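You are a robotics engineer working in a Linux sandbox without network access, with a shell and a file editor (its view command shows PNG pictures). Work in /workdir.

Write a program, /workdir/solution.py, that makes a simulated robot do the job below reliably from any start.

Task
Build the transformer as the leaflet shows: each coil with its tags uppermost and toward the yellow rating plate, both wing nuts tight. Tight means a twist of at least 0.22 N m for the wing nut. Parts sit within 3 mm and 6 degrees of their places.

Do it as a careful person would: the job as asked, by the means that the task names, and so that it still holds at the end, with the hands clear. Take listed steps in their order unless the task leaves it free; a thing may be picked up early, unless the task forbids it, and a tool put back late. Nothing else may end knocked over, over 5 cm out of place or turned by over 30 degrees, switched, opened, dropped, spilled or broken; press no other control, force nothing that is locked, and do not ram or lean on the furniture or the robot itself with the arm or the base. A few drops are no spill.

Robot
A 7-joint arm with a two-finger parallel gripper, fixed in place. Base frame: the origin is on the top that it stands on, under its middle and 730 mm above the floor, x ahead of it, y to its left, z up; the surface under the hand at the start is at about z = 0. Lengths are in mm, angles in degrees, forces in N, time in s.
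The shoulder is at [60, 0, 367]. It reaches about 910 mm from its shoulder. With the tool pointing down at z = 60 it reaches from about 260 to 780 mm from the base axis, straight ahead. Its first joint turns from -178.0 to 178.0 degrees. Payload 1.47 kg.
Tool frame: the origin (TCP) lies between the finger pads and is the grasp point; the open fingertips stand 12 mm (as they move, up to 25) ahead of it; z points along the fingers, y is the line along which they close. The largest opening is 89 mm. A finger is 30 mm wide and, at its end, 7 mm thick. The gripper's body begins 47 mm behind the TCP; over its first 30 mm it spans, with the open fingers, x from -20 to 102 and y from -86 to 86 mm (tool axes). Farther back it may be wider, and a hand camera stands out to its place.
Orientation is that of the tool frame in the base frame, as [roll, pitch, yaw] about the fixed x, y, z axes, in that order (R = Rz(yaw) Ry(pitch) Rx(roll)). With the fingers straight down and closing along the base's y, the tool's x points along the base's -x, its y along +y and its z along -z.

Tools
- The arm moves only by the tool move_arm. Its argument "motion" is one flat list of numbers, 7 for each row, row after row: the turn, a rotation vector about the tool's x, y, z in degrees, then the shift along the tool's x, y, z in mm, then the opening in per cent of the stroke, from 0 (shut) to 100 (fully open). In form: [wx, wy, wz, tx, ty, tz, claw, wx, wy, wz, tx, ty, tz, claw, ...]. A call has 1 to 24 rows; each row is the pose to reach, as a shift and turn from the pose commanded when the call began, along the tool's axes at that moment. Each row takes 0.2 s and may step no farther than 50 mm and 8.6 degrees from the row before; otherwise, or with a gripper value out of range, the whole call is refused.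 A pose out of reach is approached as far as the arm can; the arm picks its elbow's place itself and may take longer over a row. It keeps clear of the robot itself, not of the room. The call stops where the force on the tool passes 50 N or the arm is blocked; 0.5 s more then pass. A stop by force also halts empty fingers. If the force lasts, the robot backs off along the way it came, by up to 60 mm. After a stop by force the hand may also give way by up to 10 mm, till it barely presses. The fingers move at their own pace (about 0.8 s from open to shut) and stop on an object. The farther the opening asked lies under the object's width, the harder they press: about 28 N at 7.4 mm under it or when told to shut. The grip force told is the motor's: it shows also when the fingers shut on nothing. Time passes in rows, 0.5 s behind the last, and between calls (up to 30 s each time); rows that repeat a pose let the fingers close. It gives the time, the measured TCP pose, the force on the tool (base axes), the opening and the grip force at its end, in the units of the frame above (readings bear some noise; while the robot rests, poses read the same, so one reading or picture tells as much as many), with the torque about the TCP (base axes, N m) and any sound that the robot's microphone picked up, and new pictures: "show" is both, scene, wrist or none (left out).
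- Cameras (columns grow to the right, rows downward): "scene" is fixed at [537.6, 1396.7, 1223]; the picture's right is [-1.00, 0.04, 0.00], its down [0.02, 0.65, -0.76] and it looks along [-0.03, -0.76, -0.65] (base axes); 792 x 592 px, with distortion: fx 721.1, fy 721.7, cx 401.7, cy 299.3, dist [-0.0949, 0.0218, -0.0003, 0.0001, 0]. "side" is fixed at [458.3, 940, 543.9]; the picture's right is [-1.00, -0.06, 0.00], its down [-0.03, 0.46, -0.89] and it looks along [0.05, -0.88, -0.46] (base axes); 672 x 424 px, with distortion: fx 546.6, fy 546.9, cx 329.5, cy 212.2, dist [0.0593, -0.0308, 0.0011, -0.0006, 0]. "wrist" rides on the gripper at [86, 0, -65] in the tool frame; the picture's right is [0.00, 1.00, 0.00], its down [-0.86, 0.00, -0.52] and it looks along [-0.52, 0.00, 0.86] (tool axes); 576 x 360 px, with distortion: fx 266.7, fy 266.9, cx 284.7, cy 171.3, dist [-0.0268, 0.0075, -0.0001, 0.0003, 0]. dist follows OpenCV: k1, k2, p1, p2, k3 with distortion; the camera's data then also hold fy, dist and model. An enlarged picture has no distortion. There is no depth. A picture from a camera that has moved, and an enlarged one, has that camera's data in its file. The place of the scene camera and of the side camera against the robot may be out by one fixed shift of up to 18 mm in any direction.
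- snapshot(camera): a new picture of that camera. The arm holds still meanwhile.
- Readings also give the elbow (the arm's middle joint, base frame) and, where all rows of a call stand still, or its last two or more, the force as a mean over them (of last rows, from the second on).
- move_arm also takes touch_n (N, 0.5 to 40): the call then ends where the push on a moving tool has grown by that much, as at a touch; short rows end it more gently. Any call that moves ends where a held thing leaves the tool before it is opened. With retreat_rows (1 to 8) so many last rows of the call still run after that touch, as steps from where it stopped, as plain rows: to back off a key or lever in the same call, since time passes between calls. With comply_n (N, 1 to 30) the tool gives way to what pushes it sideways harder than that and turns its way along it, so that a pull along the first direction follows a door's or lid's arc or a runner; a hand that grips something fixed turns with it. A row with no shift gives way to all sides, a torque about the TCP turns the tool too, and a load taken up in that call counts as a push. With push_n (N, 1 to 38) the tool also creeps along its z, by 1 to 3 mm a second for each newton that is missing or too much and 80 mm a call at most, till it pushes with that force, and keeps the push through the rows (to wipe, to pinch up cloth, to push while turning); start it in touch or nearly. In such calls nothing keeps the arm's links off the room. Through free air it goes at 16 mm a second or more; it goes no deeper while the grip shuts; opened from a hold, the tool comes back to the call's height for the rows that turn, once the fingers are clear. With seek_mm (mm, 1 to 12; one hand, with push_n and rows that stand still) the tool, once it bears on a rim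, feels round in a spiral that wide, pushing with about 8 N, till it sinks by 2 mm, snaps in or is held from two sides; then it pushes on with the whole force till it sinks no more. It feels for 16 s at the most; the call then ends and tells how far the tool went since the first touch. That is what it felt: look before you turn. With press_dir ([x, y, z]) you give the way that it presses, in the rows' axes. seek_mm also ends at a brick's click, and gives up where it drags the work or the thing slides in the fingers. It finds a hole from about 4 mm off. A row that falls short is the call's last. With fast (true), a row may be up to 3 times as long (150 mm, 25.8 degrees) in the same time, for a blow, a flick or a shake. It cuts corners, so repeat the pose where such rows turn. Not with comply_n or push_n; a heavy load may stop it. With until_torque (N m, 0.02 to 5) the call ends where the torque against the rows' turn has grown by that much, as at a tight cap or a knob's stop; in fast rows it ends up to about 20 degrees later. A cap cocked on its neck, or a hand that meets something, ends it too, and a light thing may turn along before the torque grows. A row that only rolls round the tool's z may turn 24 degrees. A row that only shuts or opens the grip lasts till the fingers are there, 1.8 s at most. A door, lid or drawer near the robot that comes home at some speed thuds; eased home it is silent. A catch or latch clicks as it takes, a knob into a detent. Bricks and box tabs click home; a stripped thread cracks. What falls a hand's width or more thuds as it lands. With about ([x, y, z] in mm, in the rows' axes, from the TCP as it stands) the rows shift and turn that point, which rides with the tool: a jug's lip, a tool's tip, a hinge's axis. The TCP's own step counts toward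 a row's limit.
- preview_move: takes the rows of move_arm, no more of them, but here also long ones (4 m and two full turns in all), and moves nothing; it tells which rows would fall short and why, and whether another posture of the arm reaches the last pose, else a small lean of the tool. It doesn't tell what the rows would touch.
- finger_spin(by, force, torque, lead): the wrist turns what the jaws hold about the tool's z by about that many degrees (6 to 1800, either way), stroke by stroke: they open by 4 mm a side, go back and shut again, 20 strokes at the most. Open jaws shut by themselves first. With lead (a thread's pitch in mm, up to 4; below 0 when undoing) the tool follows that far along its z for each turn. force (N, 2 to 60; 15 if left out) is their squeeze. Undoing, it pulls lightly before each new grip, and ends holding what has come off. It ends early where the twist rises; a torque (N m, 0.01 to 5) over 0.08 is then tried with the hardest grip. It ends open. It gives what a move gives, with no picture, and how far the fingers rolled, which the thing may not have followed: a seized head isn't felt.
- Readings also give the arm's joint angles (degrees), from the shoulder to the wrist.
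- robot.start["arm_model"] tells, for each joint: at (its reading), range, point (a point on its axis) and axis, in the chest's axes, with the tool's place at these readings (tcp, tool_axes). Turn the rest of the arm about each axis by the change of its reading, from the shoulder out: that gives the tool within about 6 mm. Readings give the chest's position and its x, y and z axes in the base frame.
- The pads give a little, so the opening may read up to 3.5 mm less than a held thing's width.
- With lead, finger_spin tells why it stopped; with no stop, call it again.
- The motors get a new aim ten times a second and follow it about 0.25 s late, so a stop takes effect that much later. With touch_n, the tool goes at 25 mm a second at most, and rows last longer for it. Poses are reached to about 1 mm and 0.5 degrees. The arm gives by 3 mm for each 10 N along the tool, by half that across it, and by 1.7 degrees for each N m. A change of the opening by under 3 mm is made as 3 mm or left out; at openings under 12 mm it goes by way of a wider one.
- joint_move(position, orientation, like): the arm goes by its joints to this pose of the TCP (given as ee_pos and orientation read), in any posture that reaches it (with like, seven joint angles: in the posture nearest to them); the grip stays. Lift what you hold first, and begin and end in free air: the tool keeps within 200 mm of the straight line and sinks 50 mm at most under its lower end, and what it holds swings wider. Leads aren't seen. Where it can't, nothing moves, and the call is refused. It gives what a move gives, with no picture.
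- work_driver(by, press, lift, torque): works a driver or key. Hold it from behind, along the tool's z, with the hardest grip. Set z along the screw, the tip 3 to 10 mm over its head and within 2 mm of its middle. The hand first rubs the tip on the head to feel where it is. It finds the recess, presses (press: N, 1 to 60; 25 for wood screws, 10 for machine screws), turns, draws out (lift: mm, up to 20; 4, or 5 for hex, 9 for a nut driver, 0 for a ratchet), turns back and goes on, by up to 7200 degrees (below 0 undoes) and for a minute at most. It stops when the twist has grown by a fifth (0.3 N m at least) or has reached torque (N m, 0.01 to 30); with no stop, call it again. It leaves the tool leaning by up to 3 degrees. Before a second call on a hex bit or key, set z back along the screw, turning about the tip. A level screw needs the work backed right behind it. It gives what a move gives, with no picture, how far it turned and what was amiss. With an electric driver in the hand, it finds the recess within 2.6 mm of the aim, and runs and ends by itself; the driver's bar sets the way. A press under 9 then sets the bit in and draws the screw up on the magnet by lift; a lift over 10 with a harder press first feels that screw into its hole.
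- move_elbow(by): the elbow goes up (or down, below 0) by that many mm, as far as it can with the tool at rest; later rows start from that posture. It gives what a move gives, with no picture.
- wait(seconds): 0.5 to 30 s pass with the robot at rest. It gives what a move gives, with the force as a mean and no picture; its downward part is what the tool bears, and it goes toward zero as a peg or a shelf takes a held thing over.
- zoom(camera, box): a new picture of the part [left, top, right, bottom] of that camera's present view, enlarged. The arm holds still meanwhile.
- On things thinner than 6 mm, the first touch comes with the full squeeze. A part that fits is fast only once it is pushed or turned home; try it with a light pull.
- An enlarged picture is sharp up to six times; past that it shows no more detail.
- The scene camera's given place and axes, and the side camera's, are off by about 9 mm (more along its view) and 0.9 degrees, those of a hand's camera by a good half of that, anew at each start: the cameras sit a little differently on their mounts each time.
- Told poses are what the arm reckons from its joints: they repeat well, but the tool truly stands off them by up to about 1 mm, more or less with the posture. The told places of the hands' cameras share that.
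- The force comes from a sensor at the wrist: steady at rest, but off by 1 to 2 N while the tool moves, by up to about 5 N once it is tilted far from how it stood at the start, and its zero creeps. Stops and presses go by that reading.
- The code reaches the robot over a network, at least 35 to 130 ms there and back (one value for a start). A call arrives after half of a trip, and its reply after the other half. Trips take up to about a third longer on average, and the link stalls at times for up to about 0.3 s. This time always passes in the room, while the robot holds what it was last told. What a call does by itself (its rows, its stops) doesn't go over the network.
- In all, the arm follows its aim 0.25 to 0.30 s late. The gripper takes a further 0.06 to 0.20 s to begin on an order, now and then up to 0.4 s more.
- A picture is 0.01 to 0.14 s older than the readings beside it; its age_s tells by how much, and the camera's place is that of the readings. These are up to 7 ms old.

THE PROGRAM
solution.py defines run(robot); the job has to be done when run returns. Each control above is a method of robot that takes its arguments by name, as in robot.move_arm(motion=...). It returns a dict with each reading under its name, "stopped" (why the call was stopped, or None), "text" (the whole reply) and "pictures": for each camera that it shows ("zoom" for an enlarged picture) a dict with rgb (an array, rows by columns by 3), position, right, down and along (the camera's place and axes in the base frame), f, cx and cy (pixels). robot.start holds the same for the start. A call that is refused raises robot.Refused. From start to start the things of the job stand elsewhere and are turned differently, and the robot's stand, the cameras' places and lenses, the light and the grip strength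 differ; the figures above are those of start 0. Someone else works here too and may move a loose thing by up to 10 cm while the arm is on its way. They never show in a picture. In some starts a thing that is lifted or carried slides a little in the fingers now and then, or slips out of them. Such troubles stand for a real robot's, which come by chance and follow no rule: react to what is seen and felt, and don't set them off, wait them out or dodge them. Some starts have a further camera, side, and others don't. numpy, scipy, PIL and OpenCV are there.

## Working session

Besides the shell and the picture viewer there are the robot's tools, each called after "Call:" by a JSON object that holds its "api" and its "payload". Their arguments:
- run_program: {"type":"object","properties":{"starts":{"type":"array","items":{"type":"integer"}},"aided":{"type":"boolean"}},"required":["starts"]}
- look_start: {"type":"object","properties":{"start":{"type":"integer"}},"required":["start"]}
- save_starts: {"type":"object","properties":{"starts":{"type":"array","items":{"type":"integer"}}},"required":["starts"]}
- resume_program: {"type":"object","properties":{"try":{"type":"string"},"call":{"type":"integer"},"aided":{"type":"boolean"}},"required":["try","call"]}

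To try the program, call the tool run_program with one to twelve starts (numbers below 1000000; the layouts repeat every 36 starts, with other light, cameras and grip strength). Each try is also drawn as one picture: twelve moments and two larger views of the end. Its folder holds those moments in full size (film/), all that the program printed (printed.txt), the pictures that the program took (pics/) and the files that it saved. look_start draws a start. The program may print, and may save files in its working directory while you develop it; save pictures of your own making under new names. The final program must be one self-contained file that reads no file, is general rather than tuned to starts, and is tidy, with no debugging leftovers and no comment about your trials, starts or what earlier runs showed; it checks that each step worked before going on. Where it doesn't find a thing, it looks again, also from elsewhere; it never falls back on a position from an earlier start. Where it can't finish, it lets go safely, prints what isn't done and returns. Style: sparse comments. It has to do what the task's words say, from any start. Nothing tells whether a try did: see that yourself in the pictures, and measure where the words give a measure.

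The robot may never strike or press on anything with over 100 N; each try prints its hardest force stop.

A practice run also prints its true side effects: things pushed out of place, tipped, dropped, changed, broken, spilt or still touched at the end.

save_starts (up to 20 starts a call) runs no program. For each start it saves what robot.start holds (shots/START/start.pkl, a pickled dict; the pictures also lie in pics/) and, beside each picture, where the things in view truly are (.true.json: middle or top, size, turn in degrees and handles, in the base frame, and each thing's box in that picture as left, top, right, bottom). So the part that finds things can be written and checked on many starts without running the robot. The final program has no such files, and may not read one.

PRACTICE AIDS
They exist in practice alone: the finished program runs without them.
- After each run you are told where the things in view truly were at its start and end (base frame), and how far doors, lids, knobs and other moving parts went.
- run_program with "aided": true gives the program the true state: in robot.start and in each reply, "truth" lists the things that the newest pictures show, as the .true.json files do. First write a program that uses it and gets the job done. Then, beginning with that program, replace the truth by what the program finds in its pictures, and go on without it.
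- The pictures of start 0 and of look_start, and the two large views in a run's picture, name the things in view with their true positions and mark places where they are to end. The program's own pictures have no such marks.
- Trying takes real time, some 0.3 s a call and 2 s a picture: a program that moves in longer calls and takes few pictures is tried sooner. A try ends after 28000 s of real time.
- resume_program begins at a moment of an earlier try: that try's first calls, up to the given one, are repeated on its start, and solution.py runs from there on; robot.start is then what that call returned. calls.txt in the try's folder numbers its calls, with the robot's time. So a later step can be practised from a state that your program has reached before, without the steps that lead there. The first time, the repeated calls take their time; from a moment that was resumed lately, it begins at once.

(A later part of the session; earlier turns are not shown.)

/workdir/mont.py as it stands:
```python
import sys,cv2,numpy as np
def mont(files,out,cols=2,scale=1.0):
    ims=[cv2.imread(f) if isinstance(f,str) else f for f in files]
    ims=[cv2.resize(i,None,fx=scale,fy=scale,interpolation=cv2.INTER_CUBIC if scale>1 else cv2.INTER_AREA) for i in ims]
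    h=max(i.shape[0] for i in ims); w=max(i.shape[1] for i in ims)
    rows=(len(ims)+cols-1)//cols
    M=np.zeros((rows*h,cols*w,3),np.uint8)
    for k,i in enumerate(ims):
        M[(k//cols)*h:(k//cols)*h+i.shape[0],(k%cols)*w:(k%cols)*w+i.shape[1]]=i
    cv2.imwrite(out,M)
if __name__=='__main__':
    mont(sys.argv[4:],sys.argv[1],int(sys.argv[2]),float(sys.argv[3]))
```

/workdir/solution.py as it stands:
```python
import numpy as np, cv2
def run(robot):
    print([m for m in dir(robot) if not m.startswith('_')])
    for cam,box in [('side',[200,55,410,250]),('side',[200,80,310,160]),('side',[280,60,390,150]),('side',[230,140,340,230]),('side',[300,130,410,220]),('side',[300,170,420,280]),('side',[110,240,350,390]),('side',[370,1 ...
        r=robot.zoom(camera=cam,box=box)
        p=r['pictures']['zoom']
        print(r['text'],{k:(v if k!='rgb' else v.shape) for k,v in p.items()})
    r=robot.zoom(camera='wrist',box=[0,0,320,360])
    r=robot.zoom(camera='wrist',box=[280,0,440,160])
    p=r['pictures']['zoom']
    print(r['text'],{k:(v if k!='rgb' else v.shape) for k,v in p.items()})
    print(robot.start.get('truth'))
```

View /workdir/v/a.png

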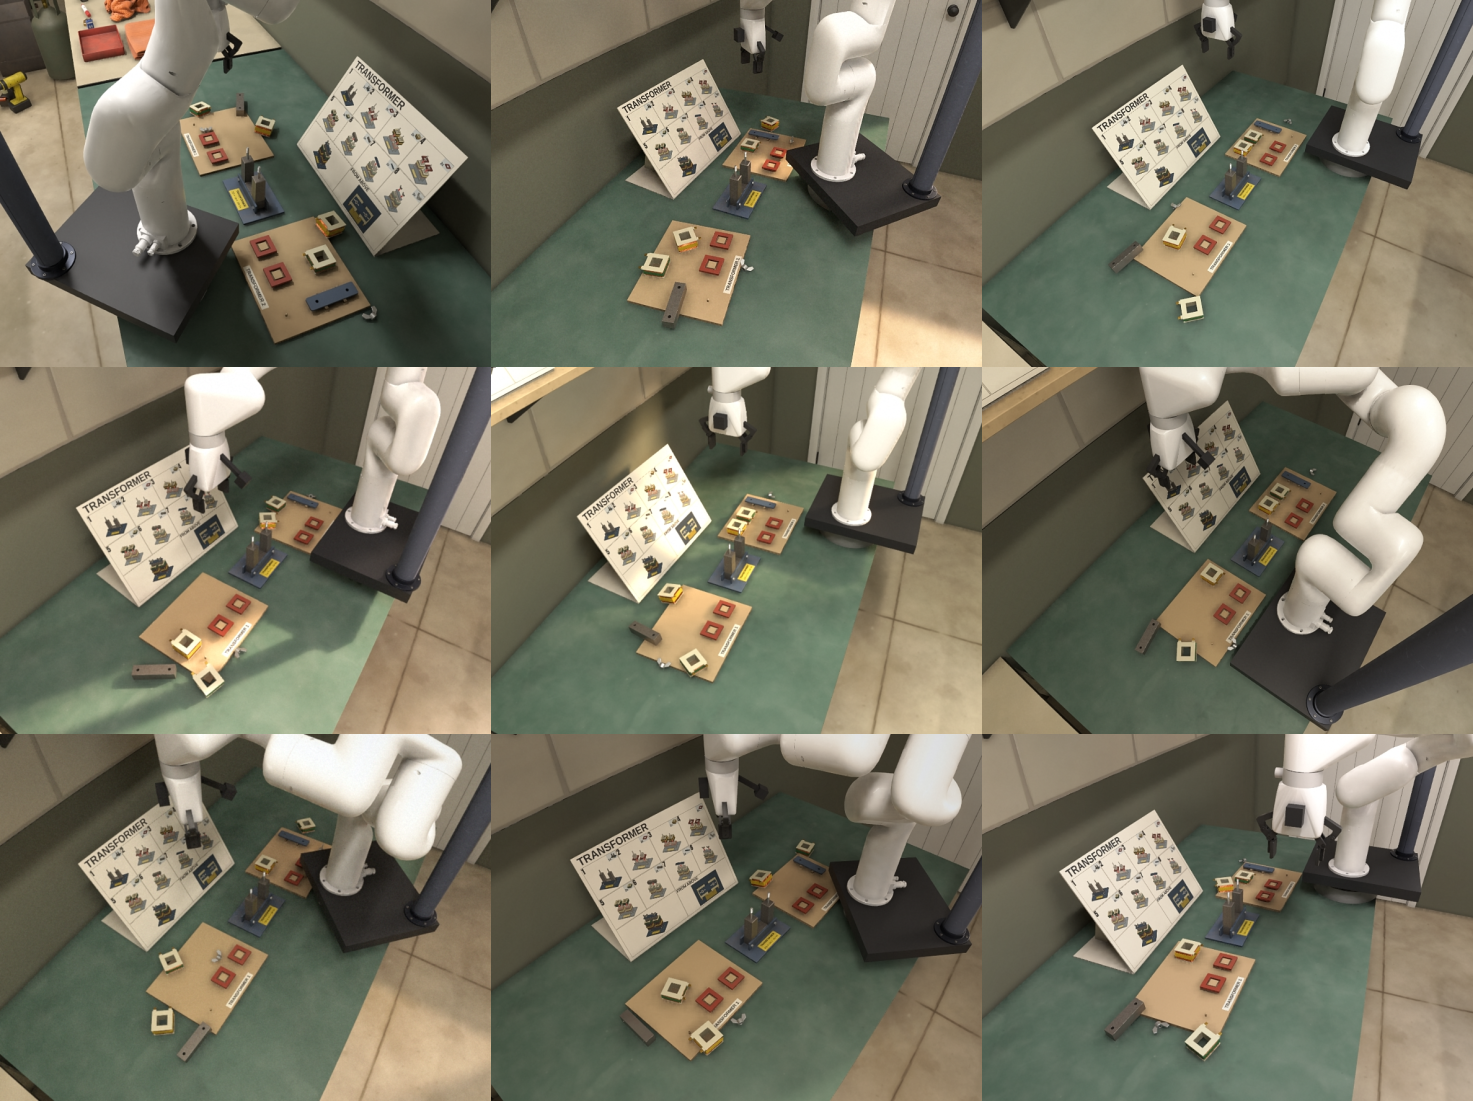

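View /workdir/v/b.png

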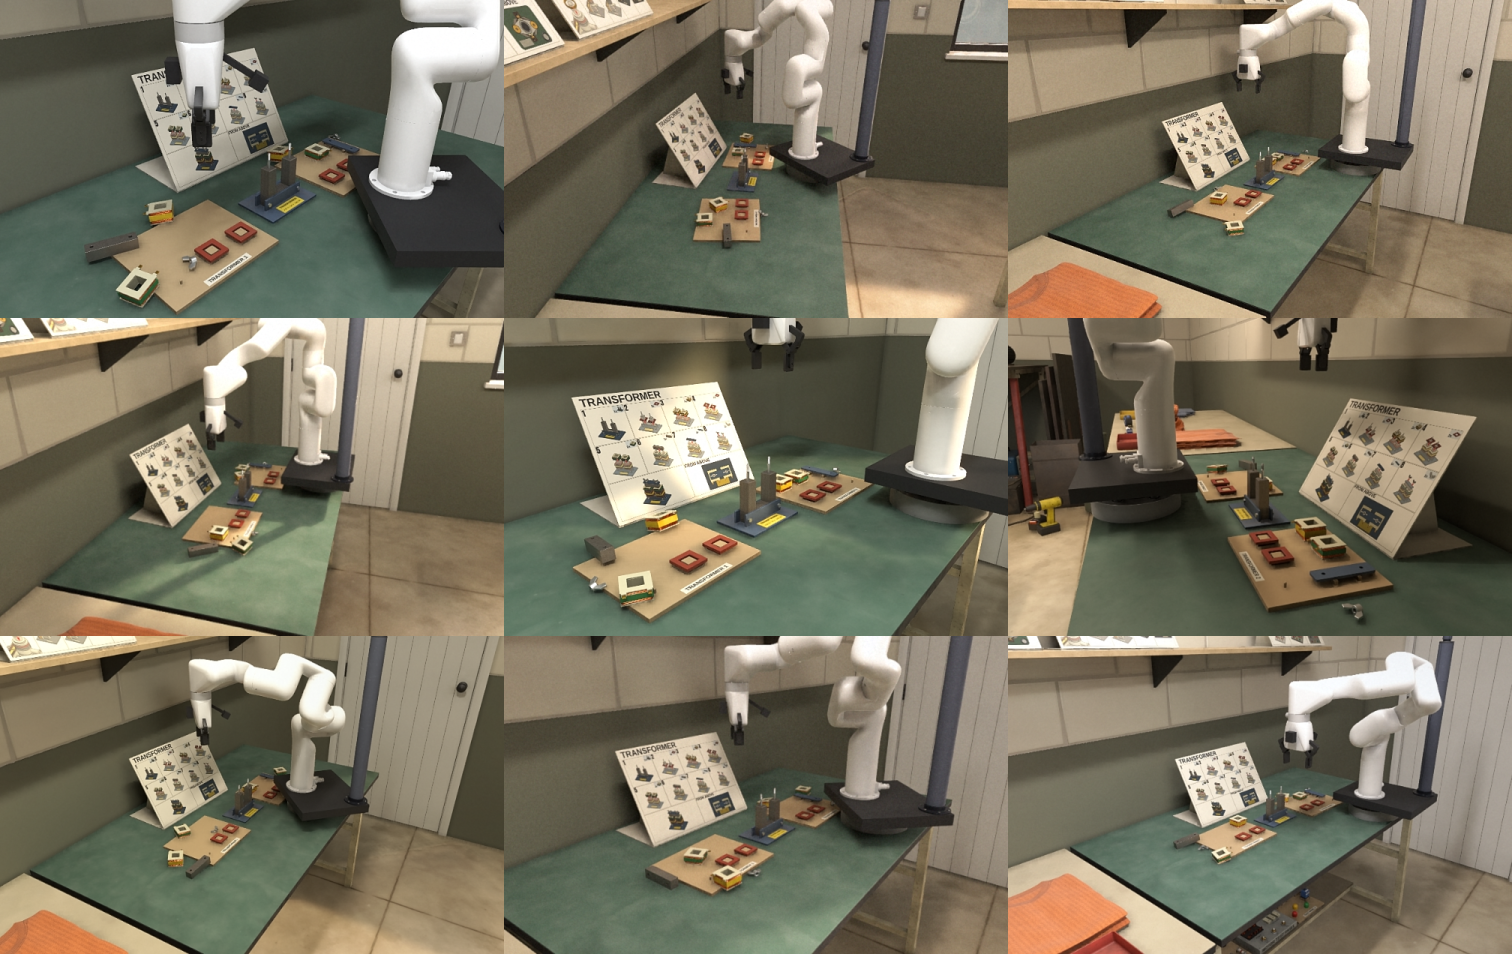

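```bash
cd /workdir; cat > explib.py <<'E'
import numpy as np, cv2, pickle, time
from scipy.spatial.transform import Rotation as Rot
def rpy(o): return Rot.from_euler('xyz',o,degrees=True).as_matrix()
def rv(v): return Rot.from_rotvec(np.radians(v)).as_matrix()
def down(yaw):
    c,s=np.cos(np.radians(yaw)),np.sin(np.radians(yaw))
    return np.array([[-c,-s,0],[-s,c,0],[0,0,-1.]])
CAMP=np.array([86,0,-65.]); CAMA=np.array([-0.5197,0,0.8544])
class A:
    def __init__(s,robot):
        s.r=robot; s.last=robot.start; s.g=100; s.log=[]
        s.upd(robot.start); s.cp,s.cR=s.p.copy(),s.R.copy()
    def upd(s,r):
        if 'ee_pos' in r:
            s.last=r; s.p=np.array(r['ee_pos'],float); s.R=rpy(r['orientation'])
    def go(s,p,R,g=None,step=40,**kw):
        if g is None: g=s.g
        p=np.array(p,float)
        while True:
            d=s.cR.T@(p-s.cp); w=Rot.from_matrix(s.cR.T@R).as_rotvec(degrees=True)
            n=int(max(1,np.ceil(np.linalg.norm(d)/step),np.ceil(np.linalg.norm(w)/8)))
            m=min(n,24); rows=[]
            for i in range(1,m+1): rows+=[*(w*i/n),*(d*i/n),g]
            r=s.r.move_arm(motion=[float(x) for x in rows],**kw); s.upd(r); s.g=g
            s.cp=s.cp+s.cR@d*m/n; s.cR=s.cR@rv(w*m/n)
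            e=np.linalg.norm(s.p-s.cp); ea=np.degrees(Rot.from_matrix(s.cR.T@s.R).magnitude())
            print('go',np.round(s.cp,1),'err',np.round(s.p-s.cp,2),round(ea,2),r['stopped'],r['joint angles'],r['width'],r['time_s'])
            if r['stopped'] or e>3 or ea>2:
                print(r['text']); s.cp,s.cR=s.p.copy(),s.R.copy(); return r
            if m==n: return r
    def snap(s,cam,tag=''):
        r=s.r.snapshot(camera=cam); p=r['pictures'][cam]; s.log.append(dict(tag=tag,cam=cam,pic=p,p=s.p,R=s.R,width=s.last['width'],truth=r.get('truth'))); return p
    def zoom(s,cam,box,tag=''):
        r=s.r.zoom(camera=cam,box=[int(b) for b in box]); p=r['pictures']['zoom']; s.log.append(dict(tag=tag,cam=cam,pic=p,p=s.p,R=s.R,width=s.last['width'],truth=r.get('truth'))); return p
    def zoomat(s,cam,P,rad,tag=''):
        if cam=='wrist':
            c=s.p+s.R@CAMP; al=s.R@CAMA; ri=s.R[:,1]; dn=np.cross(al,ri); f,cx,cy=266.7,284.7,171.3; W,H=576,360
        else:
            q=s.r.start['pictures'][cam]; c,al,ri,dn,f,cx,cy=[q[k] for k in('position','along','right','down','f','cx','cy')]; H,W=q['rgb'].shape[:2]
        d=np.array(P)-c; z=d@al; u=cx+f*(d@ri)/z; v=cy+f*(d@dn)/z; h=max(f*rad/z,H/12)
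        return s.zoom(cam,[max(0,u-h),max(0,v-h),min(W,u+h),min(H,v+h)],tag)
    def view(s,P,yaw,elev,dist):
        # camera looks at P, heading yaw, elevation elev below horizontal
        R=down(yaw)@rv([0,elev-58.69,0])
        c=np.array(P)-dist*(R@CAMA)
        return s.go(c-R@CAMP,R)
    def save(s,name='log.pkl'): pickle.dump(s.log,open(name,'wb'))
E
cat explib.py > solution.py; cat >> solution.py <<'E'
def run(robot):
    a=A(robot)
    a.go([440,200,200],down(90))
    for g in (100,80,60,40,20,0):
        a.go(a.cp,a.cR,g=g)
        a.zoomat('side',a.p+[0,0,20],75,'grip%d'%g)
        a.snap('wrist','grip%d'%g)
    a.go([440,200,200],down(0),g=55)
    a.zoomat('side',a.p+[0,0,60],120,'gripside')
    a.go([440,200,200],down(90)@rv([0,-50,0]),g=55)
    a.zoomat('side',a.p+[0,0,20],100,'gripunder')
    a.go([400,0,330],down(0),g=100)
    C=np.array([445,50,70.])
    for yaw,el,d in [(-45,89,300),(-45,50,300),(-45,35,300),(0,45,300),(45,45,300),(90,60,300),(135,89,300)]:
        a.view(C,yaw,el,d)
        a.zoomat('wrist',C,100,'core')
        a.zoomat('wrist',C+[0,0,45],55,'coretop')
    a.go([330,0,380],down(0)@rv([0,45,0]))
    a.snap('wrist','plate')
    a.go([250,-200,380],down(-40)@rv([0,45,0]))
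    a.snap('wrist','plate')
    a.save()
E
```

```text
(no output)
```

Call:
{"api": "run_program", "payload": {"starts": [0], "aided": true}}

```text
start 0: the program ran to its end; ended at 36 s after 49 calls; force stops 0; side effects: none; picture: runs/005_start0/film.png
truly, at the start (base frame, mm): fibre collar middle [534.0, 195.0, 19.0], turned -135.0 degrees; fibre collar middle [590.0, 251.0, 19.0], turned -135.0 degrees; yellow coil middle [685.0, 393.0, 19.0], turned -172.0 degrees; green coil middle [617.0, 178.0, 21.0], turned -144.0 degrees; fibre collar middle [277.0, -23.0, 19.0], turned -133.0 degrees; fibre collar middle [222.0, -81.0, 19.0], turned -133.0 degrees; yellow coil middle [377.0, -113.0, 24.0], turned -167.0 degrees; green coil middle [295.0, -150.0, 21.0], turned -133.0 degrees; laminated yoke middle [735.0, 151.0, 16.0], turned 48.0 degrees; clamp strap middle [222.0, -205.0, 20.0], turned -43.0 degrees; wing nut middle [787.0, 295.0, 8.0], turned 141.0 degrees; wing nut middle [193.0, -265.0, 11.0], turned -160.0 degrees; transformer core middle [445.0, 50.0, 70.0], turned -135.0 degrees; transformer leaflet middle [565.0, -187.0, 133.0], turned -132.0 degrees; yoke board middle [252.0, -116.0, 10.0], turned -133.0 degrees; coil board middle [626.0, 223.0, 10.0], turned -135.0 degrees
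truly, at the end (base frame, mm): fibre collar middle [534.0, 195.0, 19.0], turned -135.0 degrees; fibre collar middle [590.0, 251.0, 19.0], turned -135.0 degrees; yellow coil middle [685.0, 393.0, 19.0], turned -172.0 degrees; green coil middle [617.0, 178.0, 21.0], turned -144.0 degrees; fibre collar middle [277.0, -23.0, 19.0], turned -133.0 degrees; fibre collar middle [222.0, -81.0, 19.0], turned -133.0 degrees; yellow coil middle [377.0, -113.0, 24.0], turned -167.0 degrees; green coil middle [295.0, -150.0, 21.0], turned -133.0 degrees; laminated yoke middle [735.0, 151.0, 16.0], turned 48.0 degrees; clamp strap middle [222.0, -205.0, 20.0], turned -43.0 degrees; wing nut middle [787.0, 295.0, 8.0], turned 141.0 degrees; wing nut middle [193.0, -265.0, 11.0], turned -160.0 degrees; yoke board middle [252.0, -116.0, 10.0], turned -133.0 degrees; transformer leaflet middle [565.0, -187.0, 133.0], turned -132.0 degrees
148.4, -55.3, 71.2, -68.1] 88.8 22.7
go [345.4 149.6 217.1] err [-0.28 -0.22  0.39] 0.29 None [102.0, -36.1, -59.2, 154.2, -61.3, 67.3, -49.6] 88.8 24.0
go [331.8  50.  239.3] err [0.   0.7  0.76] 0.44 None [70.3, -78.5, -57.3, 166.9, -67.6, 78.8, -119.5] 88.8 26.1
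go [365.  -30.  239.3] err [-1.65  3.85  1.06] 1.56 None [73.9, -116.1, -64.9, 156.2, -79.0, 110.0, -176.0] 88.8 28.1
time_s: 28.1
ee_pos: [363.3, -26.2, 240.4]
orientation: [179.7, 13.8, -136.6]
force: [-0.4, 0.1, 0.1]
moment: [0.01, -0.07, -0.01]
width: 88.8
grasp_force: 0.1
joint angles: [73.9, -116.1, -64.9, 156.2, -79.0, 110.0, -176.0]
elbow: [30.1, -275.0, 258.0]
out of reach, approached as far as the arm can: row 6 (row 6: joint 2, 7 at its end (1 is at the shoulder); short by 4.0 mm and 2.0 degrees)
joints allow a turn about the tool's z of: [360.0, 0.0]
chest position: [0.0, -0.0, 367.1]
chest axes: [[1.0, 0.0, 0.0], [0.0, 1.0, 0.0], [0.0, 0.0, 1.0]]
go [445.  -15.5 262.9] err [-79.8   -9.58 -21.17] 48.31 None [75.5, -115.7, -64.3, 155.8, -79.2, 110.8, -175.4] 88.8 29.1
time_s: 29.1
ee_pos: [365.2, -25.1, 241.7]
orientation: [-179.7, 13.1, -136.2]
force: [0.0, 0.2, -0.2]
moment: [-0.02, -0.01, 0.0]
width: 88.8
grasp_force: 0.1
joint angles: [75.5, -115.7, -64.3, 155.8, -79.2, 110.8, -175.4]
elbow: [36.9, -277.0, 259.9]
out of reach, approached as far as the arm can: row 1 (row 1: joint 2, 7 at its end (1 is at the shoulder); short by 10.0 mm and 6.0 degrees)
joints allow a turn about the tool's z of: [360.0, 0.0]
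chest position: [0.0, -0.0, 367.1]
chest axes: [[1.0, 0.0, 0.0], [0.0, 1.0, 0.0], [0.0, 0.0, 1.0]]
go [419.4  75.6 270.5] err [-53.1  -97.4  -27.65] 97.09 None [77.7, -115.7, -63.5, 155.4, -79.4, 112.0, -175.5] 88.8 30.2
time_s: 30.2
ee_pos: [366.3, -21.8, 242.8]
orientation: [-179.0, 12.3, -134.6]
force: [-0.3, 0.2, 0.0]
moment: [-0.03, -0.05, -0.01]
width: 88.8
grasp_force: 0.1
joint angles: [77.7, -115.7, -63.5, 155.4, -79.4, 112.0, -175.5]
elbow: [48.1, -278.1, 261.0]
out of reach, approached as far as the arm can: row 1 (row 1: joint 2, 7 at its end (1 is at the shoulder); short by 6.0 mm and 6.0 degrees)
joints allow a turn about the tool's z of: [360.0, 0.0]
chest position: [0.0, -0.0, 367.1]
chest axes: [[1.0, 0.0, 0.0], [0.0, 1.0, 0.0], [0.0, 0.0, 1.0]]
go [330.   0. 380.] err [0.5 0.6 0.6] 0.14 None [106.2, -65.0, -72.2, 109.6, -23.9, 127.7, -123.7] 88.8 33.0
go [ 250. -200.  380.] err [0.4 0.3 0.2] 0.4 None [66.9, -73.2, -69.2, 107.0, -28.0, 134.4, -119.6] 88.8 35.8
```

```bash
cd /workdir; R=runs/005_start0; ls $R; grep '^go' $R/printed.txt | head -16; python3 - <<'E'
import pickle,cv2
from mont import mont
L=pickle.load(open('runs/005_start0/log.pkl','rb'))
for i,l in enumerate(L): print(i,l['tag'],l['cam'],l['p'],l['width'],l['pic']['f'],l['pic']['rgb'].shape)
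im=lambda i:L[i]['pic']['rgb'][...,::-1].copy()
mont([im(i)[:,100:572] for i in (0,4,6,10,12,13)],'v/a.png',3)
mont([im(i) for i in (1,5,7,11)],'v/b.png',2)
mont([im(i) for i in range(14,23)],'v/c.png',3)
E
```

```text
calls.txt
film
film.png
log.pkl
pics
printed.txt
solution.py
go [440. 200. 200.] err [  4.2 -50.1  16.6] 19.5 None [125.3, -101.1, -70.2, 130.8, -85.5, 111.9, -175.5] 88.8 2.7
go [444.2 149.9 216.6] err [ 0.3 -0.5  0.4] 0.25 None [125.3, -100.9, -70.1, 130.8, -85.5, 111.9, -175.4] 88.8 3.5
go [444.2 149.9 216.6] err [ 0.6 -0.9  0.3] 0.25 None [125.2, -100.9, -70.2, 130.8, -85.4, 111.9, -175.4] 70.8 4.9
go [444.2 149.9 216.6] err [ 0.6 -0.9  0.2] 0.25 None [125.2, -100.9, -70.2, 130.8, -85.4, 111.9, -175.4] 52.8 6.4
go [444.2 149.9 216.6] err [ 0.5 -0.9  0.2] 0.25 None [125.2, -100.9, -70.2, 130.8, -85.4, 111.9, -175.4] 36.0 7.9
go [444.2 149.9 216.6] err [ 0.5 -0.9  0.2] 0.25 None [125.2, -100.9, -70.2, 130.8, -85.5, 111.9, -175.4] 18.0 9.1
go [444.2 149.9 216.6] err [ 0.5 -1.   0.1] 0.25 None [125.2, -100.9, -70.2, 130.8, -85.5, 111.9, -175.4] 0.0 10.8
go [440. 200. 200.] err [ 1.  -0.9  0. ] 0.46 None [131.5, -94.1, -75.8, 128.0, -84.4, 104.1, -100.2] 49.2 13.4
go [440. 200. 200.] err [ 0.7 -1.2  0.1] 31.03 None [99.9, -98.3, -91.1, 146.0, -89.5, 60.2, -175.5] 49.2 16.2
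go [400.   0. 330.] err [-0.2  0.8  1.1] 0.32 None [85.7, -70.1, -57.4, 135.5, -53.1, 96.6, -130.8] 88.8 18.7
go [470.6  24.4 270.5] err [0.5  0.9  0.25] 0.47 None [104.4, -65.5, -86.3, 110.8, -35.9, 91.0, -101.2] 88.8 20.7
go [375.7 119.3 248.6] err [ 0.01  0.19 -0.16] 0.33 None [94.3, -49.2, -62.9, 148.4, -55.3, 71.2, -68.1] 88.8 22.7
go [345.4 149.6 217.1] err [-0.28 -0.22  0.39] 0.29 None [102.0, -36.1, -59.2, 154.2, -61.3, 67.3, -49.6] 88.8 24.0
go [331.8  50.  239.3] err [0.   0.7  0.76] 0.44 None [70.3, -78.5, -57.3, 166.9, -67.6, 78.8, -119.5] 88.8 26.1
go [365.  -30.  239.3] err [-1.65  3.85  1.06] 1.56 None [73.9, -116.1, -64.9, 156.2, -79.0, 110.0, -176.0] 88.8 28.1
go [445.  -15.5 262.9] err [-79.8   -9.58 -21.17] 48.31 None [75.5, -115.7, -64.3, 155.8, -79.2, 110.8, -175.4] 88.8 29.1
0 grip100 side [444.5 149.4 217. ] 88.8 2385.8 (422, 672, 3)
1 grip100 wrist [444.5 149.4 217. ] 88.8 266.7 (360, 576, 3)
2 grip80 side [444.8 149.  216.9] 70.8 2385.8 (422, 672, 3)
3 grip80 wrist [444.8 149.  216.9] 70.8 266.7 (360, 576, 3)
4 grip60 side [444.8 149.  216.8] 52.8 2385.8 (422, 672, 3)
5 grip60 wrist [444.8 149.  216.8] 52.8 266.7 (360, 576, 3)
6 grip40 side [444.7 149.  216.8] 36.0 2385.8 (422, 672, 3)
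7 grip40 wrist [444.7 149.  216.8] 36.0 266.7 (360, 576, 3)
8 grip20 side [444.7 149.  216.8] 18.0 2385.8 (422, 672, 3)
9 grip20 wrist [444.7 149.  216.8] 18.0 266.7 (360, 576, 3)
10 grip0 side [444.7 148.9 216.7] 0.0 2385.8 (422, 672, 3)
11 grip0 wrist [444.7 148.9 216.7] 0.0 266.7 (360, 576, 3)
12 gripside side [441.  199.1 200. ] 49.2 1387.8 (422, 672, 3)
13 gripunder side [440.7 198.8 200.1] 49.2 1700.5 (422, 672, 3)
14 core wrist [471.1  25.3 270.7] 88.8 537.2 (358, 576, 3)
15 coretop wrist [471.1  25.3 270.7] 88.8 829.7 (358, 576, 3)
16 core wrist [375.7 119.5 248.4] 88.8 534.3 (358, 576, 3)
17 coretop wrist [375.7 119.5 248.4] 88.8 866.9 (358, 576, 3)
18 core wrist [345.1 149.4 217.5] 88.8 537.5 (358, 576, 3)
19 coretop wrist [345.1 149.4 217.5] 88.8 890.7 (358, 576, 3)
20 core wrist [331.8  50.7 240.1] 88.8 534.1 (358, 576, 3)
21 coretop wrist [331.8  50.7 240.1] 88.8 874.5 (358, 576, 3)
22 core wrist [363.3 -26.2 240.4] 88.8 534.1 (358, 576, 3)
23 coretop wrist [363.3 -26.2 240.4] 88.8 874.5 (358, 576, 3)
24 core wrist [365.2 -25.1 241.7] 88.8 534.3 (358, 576, 3)
25 coretop wrist [365.2 -25.1 241.7] 88.8 866.9 (358, 576, 3)
26 core wrist [366.3 -21.8 242.8] 88.8 531.0 (358, 576, 3)
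27 coretop wrist [366.3 -21.8 242.8] 88.8 866.9 (358, 576, 3)
28 plate wrist [330.5   0.6 380.6] 88.8 266.7 (360, 576, 3)
29 plate wrist [ 250.4 -199.7  380.2] 88.8 266.7 (360, 576, 3)
```

View /workdir/v/a.png

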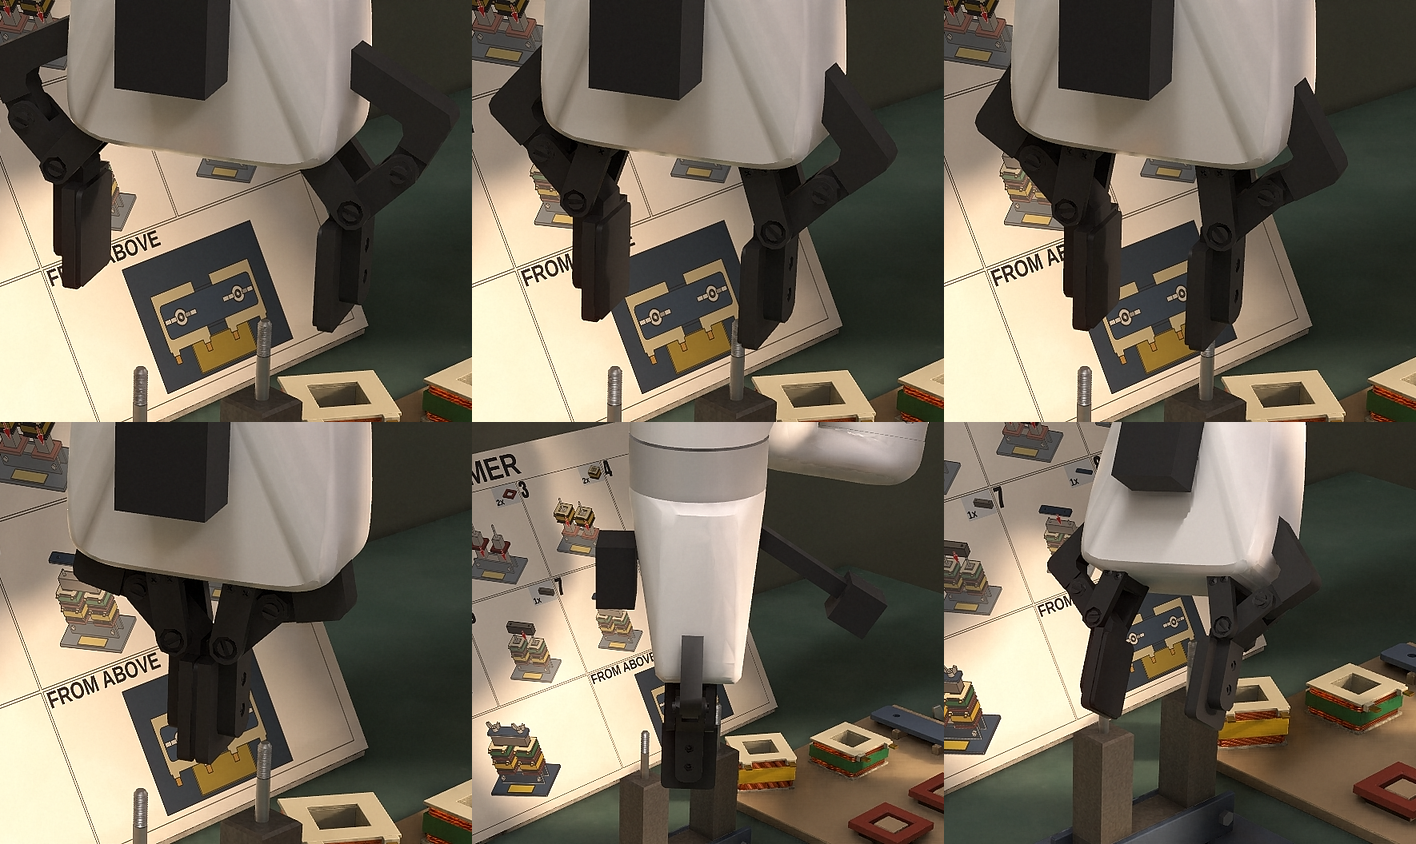

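View /workdir/v/b.png

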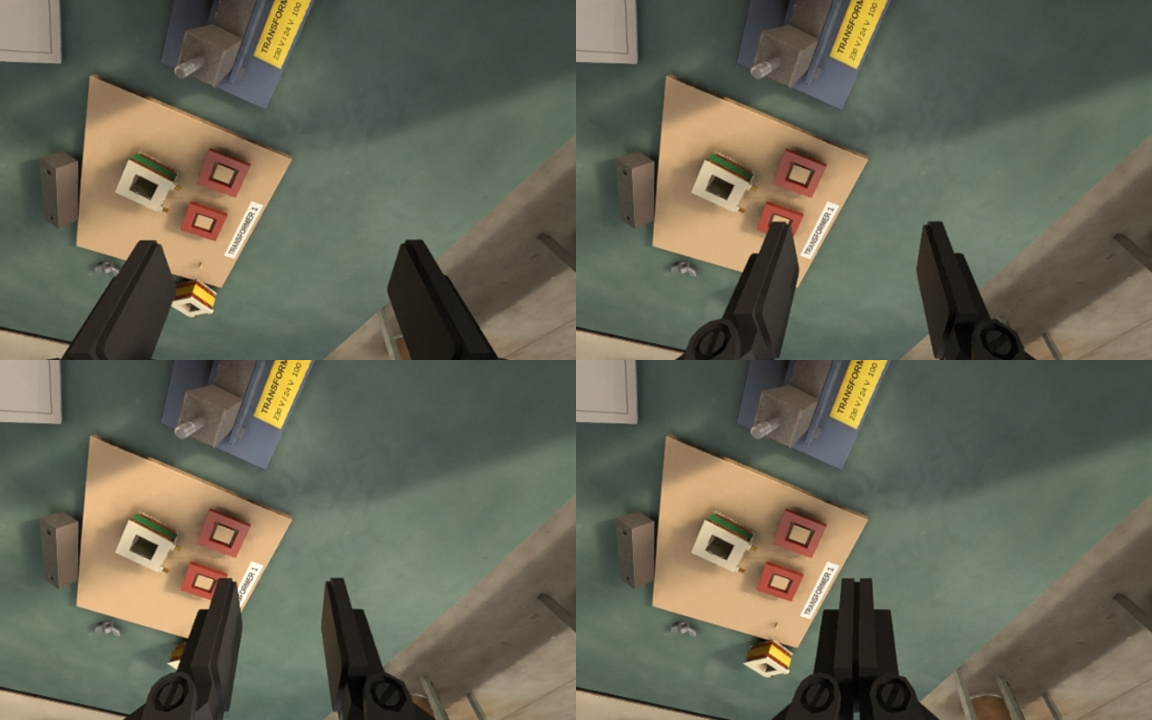

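View /workdir/v/c.png

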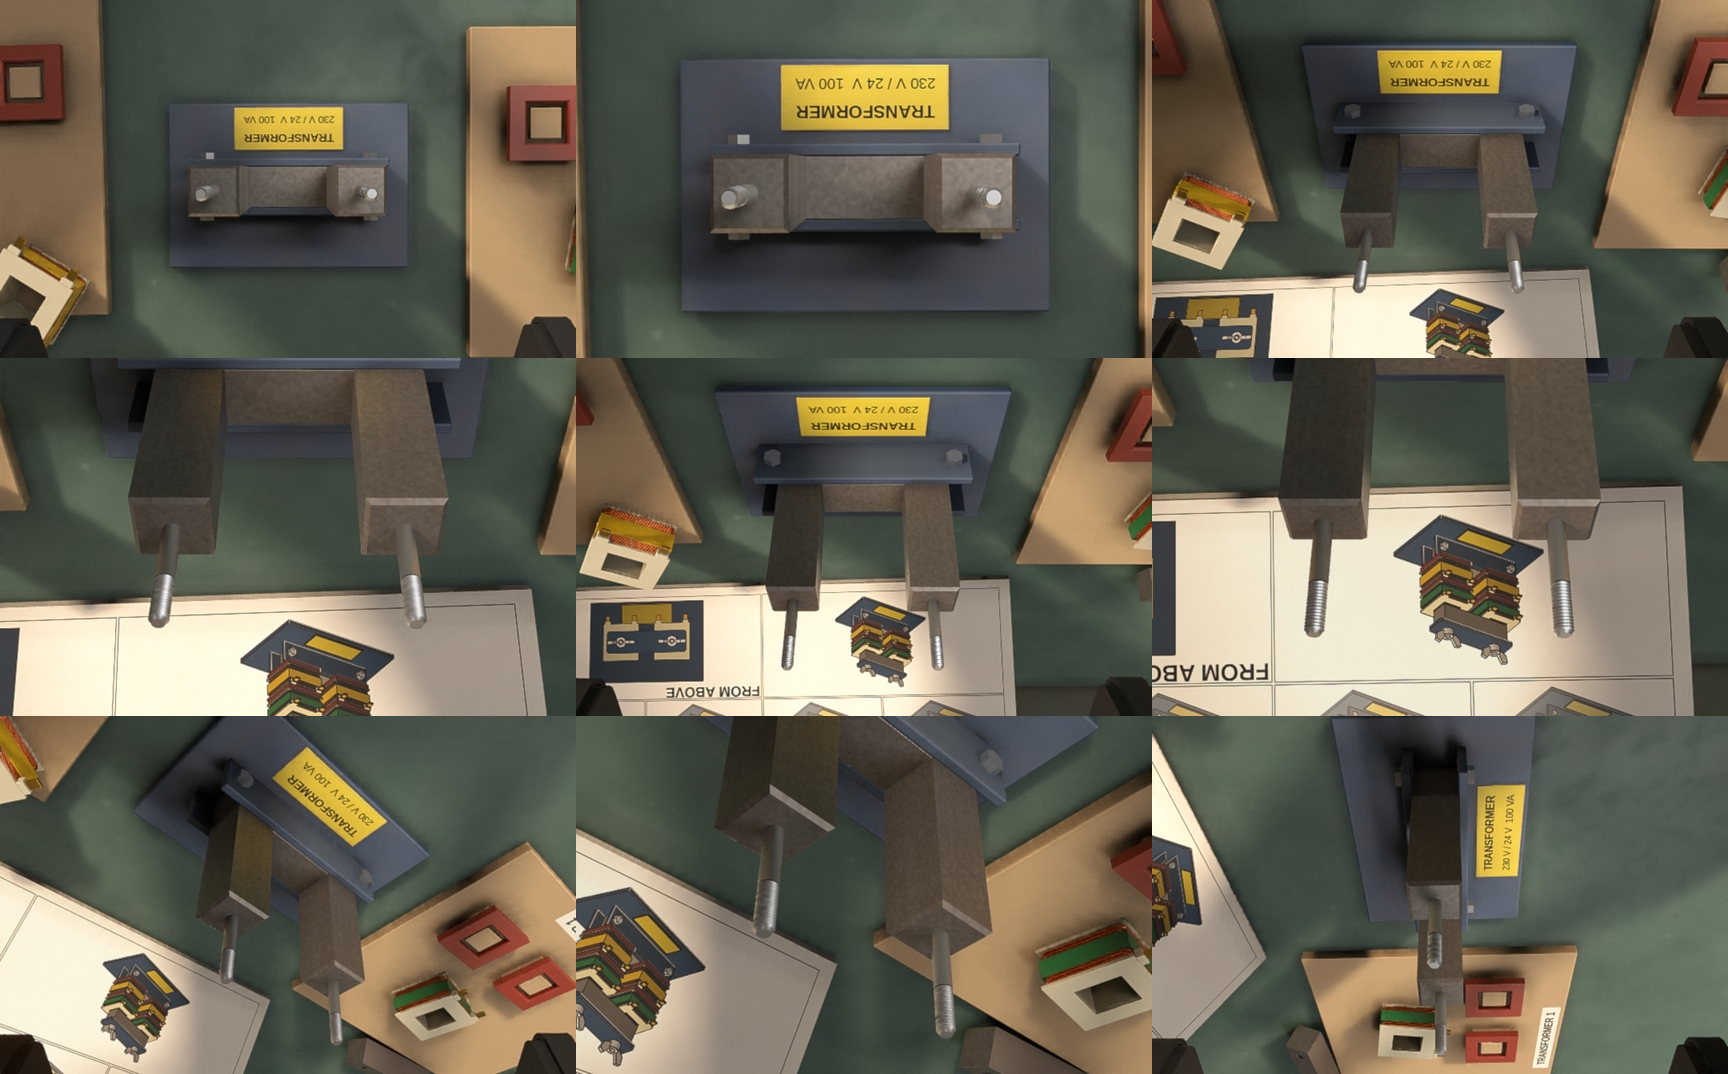

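```bash
cd /workdir; cat > kin.py <<'E'
import numpy as np
from scipy.spatial.transform import Rotation as Rot
PT=np.array([[60,0,367.],[60,0,367],[60,0,367],[112.5,0,660],[190,0,317.5],[190,0,317.5],[266,0,317.5]])
AX=np.array([[0,0,1.],[0,1,0],[0,0,1],[0,-1,0],[0,0,-1],[0,1,0],[0,0,-1]])
TCP0=np.array([266,0,317.5-246.7]); R0=np.diag([1.,-1,-1])
def fk(q):
    R=np.eye(3); t=np.zeros(3); P=[];A=[]
    for i in range(7):
        P.append(R@PT[i]+t); A.append(R@AX[i])
        Ri=Rot.from_rotvec(AX[i]*np.radians(q[i])).as_matrix()
        t=t+R@(PT[i]-Ri@PT[i]); R=R@Ri
    return R@TCP0+t,R@R0,np.array(P),np.array(A)
if __name__=='__main__':
    import pickle
    np.set_printoptions(precision=3,suppress=True)
    for s in (0,1,3,12,17,28):
        d=pickle.load(open(f'shots/{s}/start.pkl','rb')); m=d['arm_model']
        p,R,P,A=fk(m['at'])
        print(p-d['ee_pos'],Rot.from_matrix(R.T@Rot.from_euler('xyz',d['orientation'],degrees=True).as_matrix()).as_rotvec(degrees=True),np.abs(A-m['axis']).max(),P[3]-d['elbow'],m['at'],d['chest position'])
    print(m['range'])
E
python3 kin.py
```

```text
[  -0.563 -430.22   546.433] [ 10.794  66.673 -52.423] 1.5590011563997326 [ 0.227  0.137 -0.389] [77.57, -39.89, -73.08, 132.74, -41.62, 67.4, -151.99] [0.0, -0.0, 367.1]
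[  24.531 -366.448  555.955] [ 49.352  60.976 -42.119] 1.3664818637320264 [-0.031  0.208  0.237] [74.45, -42.98, -44.15, 134.51, -28.68, 80.42, -135.77] [0.1, -0.0, 367.2]
[  6.867  -0.055 779.241] [-87.442  15.888   0.78 ] 1.9676564904541287 [ 0.016 -0.151  0.538] [-83.5, -7.53, 3.83, 134.43, 0.63, 52.97, 99.9] [0.1, 0.2, 366.9]
[  13.117 -109.333  377.914] [-43.378   4.729   0.218] 1.9885604225256879 [ 0.136  0.152 -0.624] [-80.84, 4.12, -3.03, 111.79, 0.26, 64.14, 96.08] [-0.0, 0.0, 366.8]
[ 72.212  75.753 641.778] [52.712 48.014 -0.262] 1.4760576413455686 [-0.405  0.029  0.141] [41.19, 1.87, 6.38, 125.66, -0.26, 52.5, -132.17] [0.0, 0.1, 366.9]
[  34.165 -310.899  413.622] [ 16.73   50.63  -39.431] 1.5266270514787994 [-0.145  0.612 -0.26 ] [76.94, -40.9, -65.28, 123.15, -37.23, 79.37, -153.75] [0.1, 0.1, 367.0]
[[-175.0, 175.0], [-116.0, 118.0], [-175.0, 175.0], [-3.0, 181.0], [-175.0, 175.0], [-95.0, 178.0], [-175.0, 175.0]]
```

```bash
cd /workdir; python3 - <<'E'
import pickle,cv2,numpy as np,json
from mont import mont
def proj(c,P):
    d=np.atleast_2d(P)-c['position']; z=d@c['along']; x=d@c['right']/z; y=d@c['down']/z
    if 'dist' in c:
        k1,k2,p1,p2,k3=c['dist']; r2=x*x+y*y; k=1+k1*r2+k2*r2*r2
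        x,y=x*k+2*p1*x*y+p2*(r2+2*x*x),y*k+p1*(r2+2*y*y)+2*p2*x*y
    return np.c_[c['cx']+c['f']*x,c['cy']+c.get('fy',c['f'])*y]
ims=[]
for s in (2,3,11,28,31,30,8,14):
    c=pickle.load(open(f'shots/{s}/start.pkl','rb'))['pictures']['scene']
    X,Y=np.meshgrid(np.arange(300,-250,-1.25),np.arange(250,-250,-1.25),indexing='ij')
    uv=proj(c,np.c_[X.ravel(),Y.ravel(),np.full(X.size,100.)]).astype(np.float32)
    im=cv2.remap(c['rgb'][...,::-1].copy(),uv[:,0].reshape(X.shape),uv[:,1].reshape(X.shape),cv2.INTER_LINEAR)
    im=(255*(im/255.)**0.6).astype(np.uint8)
    for x in range(-200,301,100): cv2.line(im,(0,int((300-x)/1.25)),(400,int((300-x)/1.25)),(0,255,255),1); cv2.putText(im,str(x),(0,int((300-x)/1.25)),0,0.4,(0,0,255))
    for y in range(-200,201,100): cv2.line(im,(int((250-y)/1.25),0),(int((250-y)/1.25),440),(0,255,255),1); cv2.putText(im,str(y),(int((250-y)/1.25),12),0,0.4,(0,0,255))
    ims.append(im)
mont(ims,'v/a.png',4)
E
```

```text
(no output)
```

View /workdir/v/a.png

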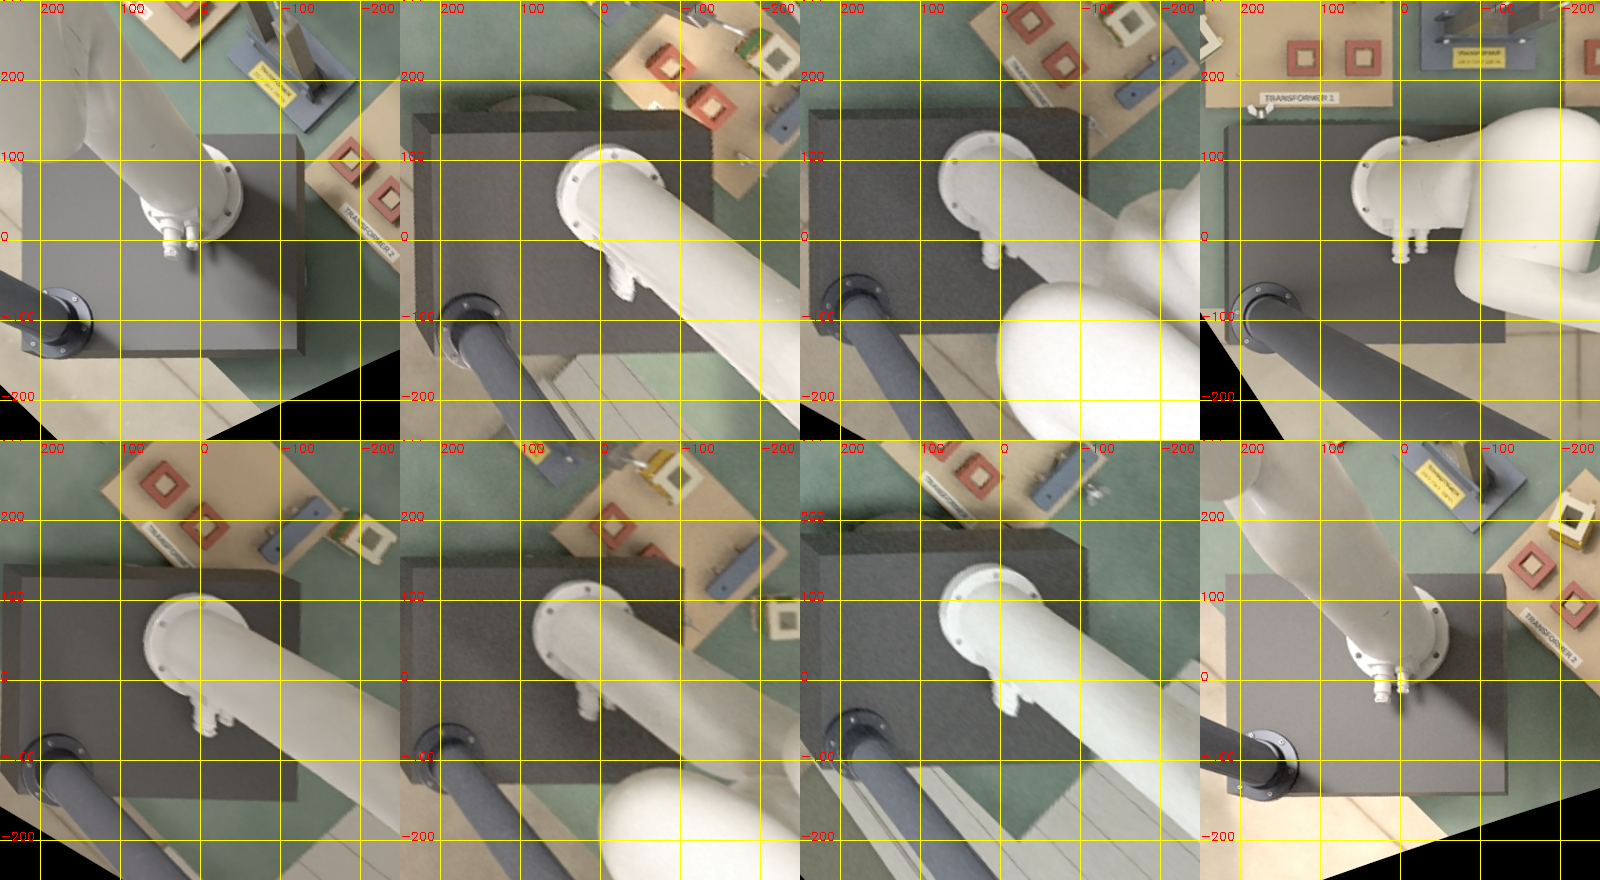

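```bash
cd /workdir; python3 - <<'E'
import pickle,numpy as np
from scipy.spatial.transform import Rotation as Rot
np.set_printoptions(precision=3,suppress=True)
for s in (0,3,17):
    d=pickle.load(open(f'shots/{s}/start.pkl','rb')); m=d['arm_model']
    P=np.array(m['point'])+[0,0,367];A=np.array(m['axis']);t=np.array(m['tcp'])+[0,0,367];R=np.array(m['tool_axes']).T
    for i in range(7):
        Ri=Rot.from_rotvec(-A[i]*np.radians(m['at'][i])).as_matrix()
        P[i+1:]=(P[i+1:]-P[i])@Ri.T+P[i]; A[i+1:]=A[i+1:]@Ri.T; t=Ri@(t-P[i])+P[i]; R=Ri@R
    print(np.c_[P,A]);print(t);print(R)
E
```

```text
[[  60.       0.     367.       0.       0.       1.   ]
 [  60.       0.     367.       0.       1.       0.   ]
 [  60.058    0.045  660.074    0.       0.       1.   ]
 [ 112.584    0.015  660.091   -0.       1.      -0.   ]
 [  35.241    0.046 1002.667    0.       0.       1.   ]
 [  35.241    0.046 1002.667   -0.       1.      -0.   ]
 [ -40.772   -0.046 1099.631    0.       0.       1.   ]]
[ -40.829   -0.05  1249.431]
[[-1.  0.  0.]
 [-0. -1.  0.]
 [ 0.  0.  1.]]
[[  60.       0.     367.       0.       0.       1.   ]
 [  60.       0.     367.       0.       1.       0.   ]
 [  59.96     0.052  660.032    0.       0.       1.   ]
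 [ 112.453   -0.011  660.068   -0.       1.      -0.   ]
 [  34.987    0.042 1002.654    0.       0.       1.   ]
 [  34.987    0.042 1002.654   -0.       1.      -0.   ]
 [ -40.94     0.021 1099.618    0.       0.       1.   ]]
[ -40.882    0.135 1249.418]
[[-1. -0.  0.]
 [ 0. -1.  0.]
 [ 0.  0.  1.]]
[[  60.       0.     367.       0.       0.       1.   ]
 [  60.       0.     367.       0.       1.       0.   ]
 [  60.004    0.     660.056   -0.       0.       1.   ]
 [ 112.48    -0.021  660.058    0.       1.      -0.   ]
 [  34.936   -0.008 1002.577   -0.       0.       1.   ]
 [  34.936   -0.008 1002.577   -0.       1.      -0.   ]
 [ -41.053   -0.01  1099.653    0.       0.       1.   ]]
[ -41.104   -0.038 1249.453]
[[-1.  0.  0.]
 [-0. -1.  0.]
 [ 0.  0.  1.]]
```

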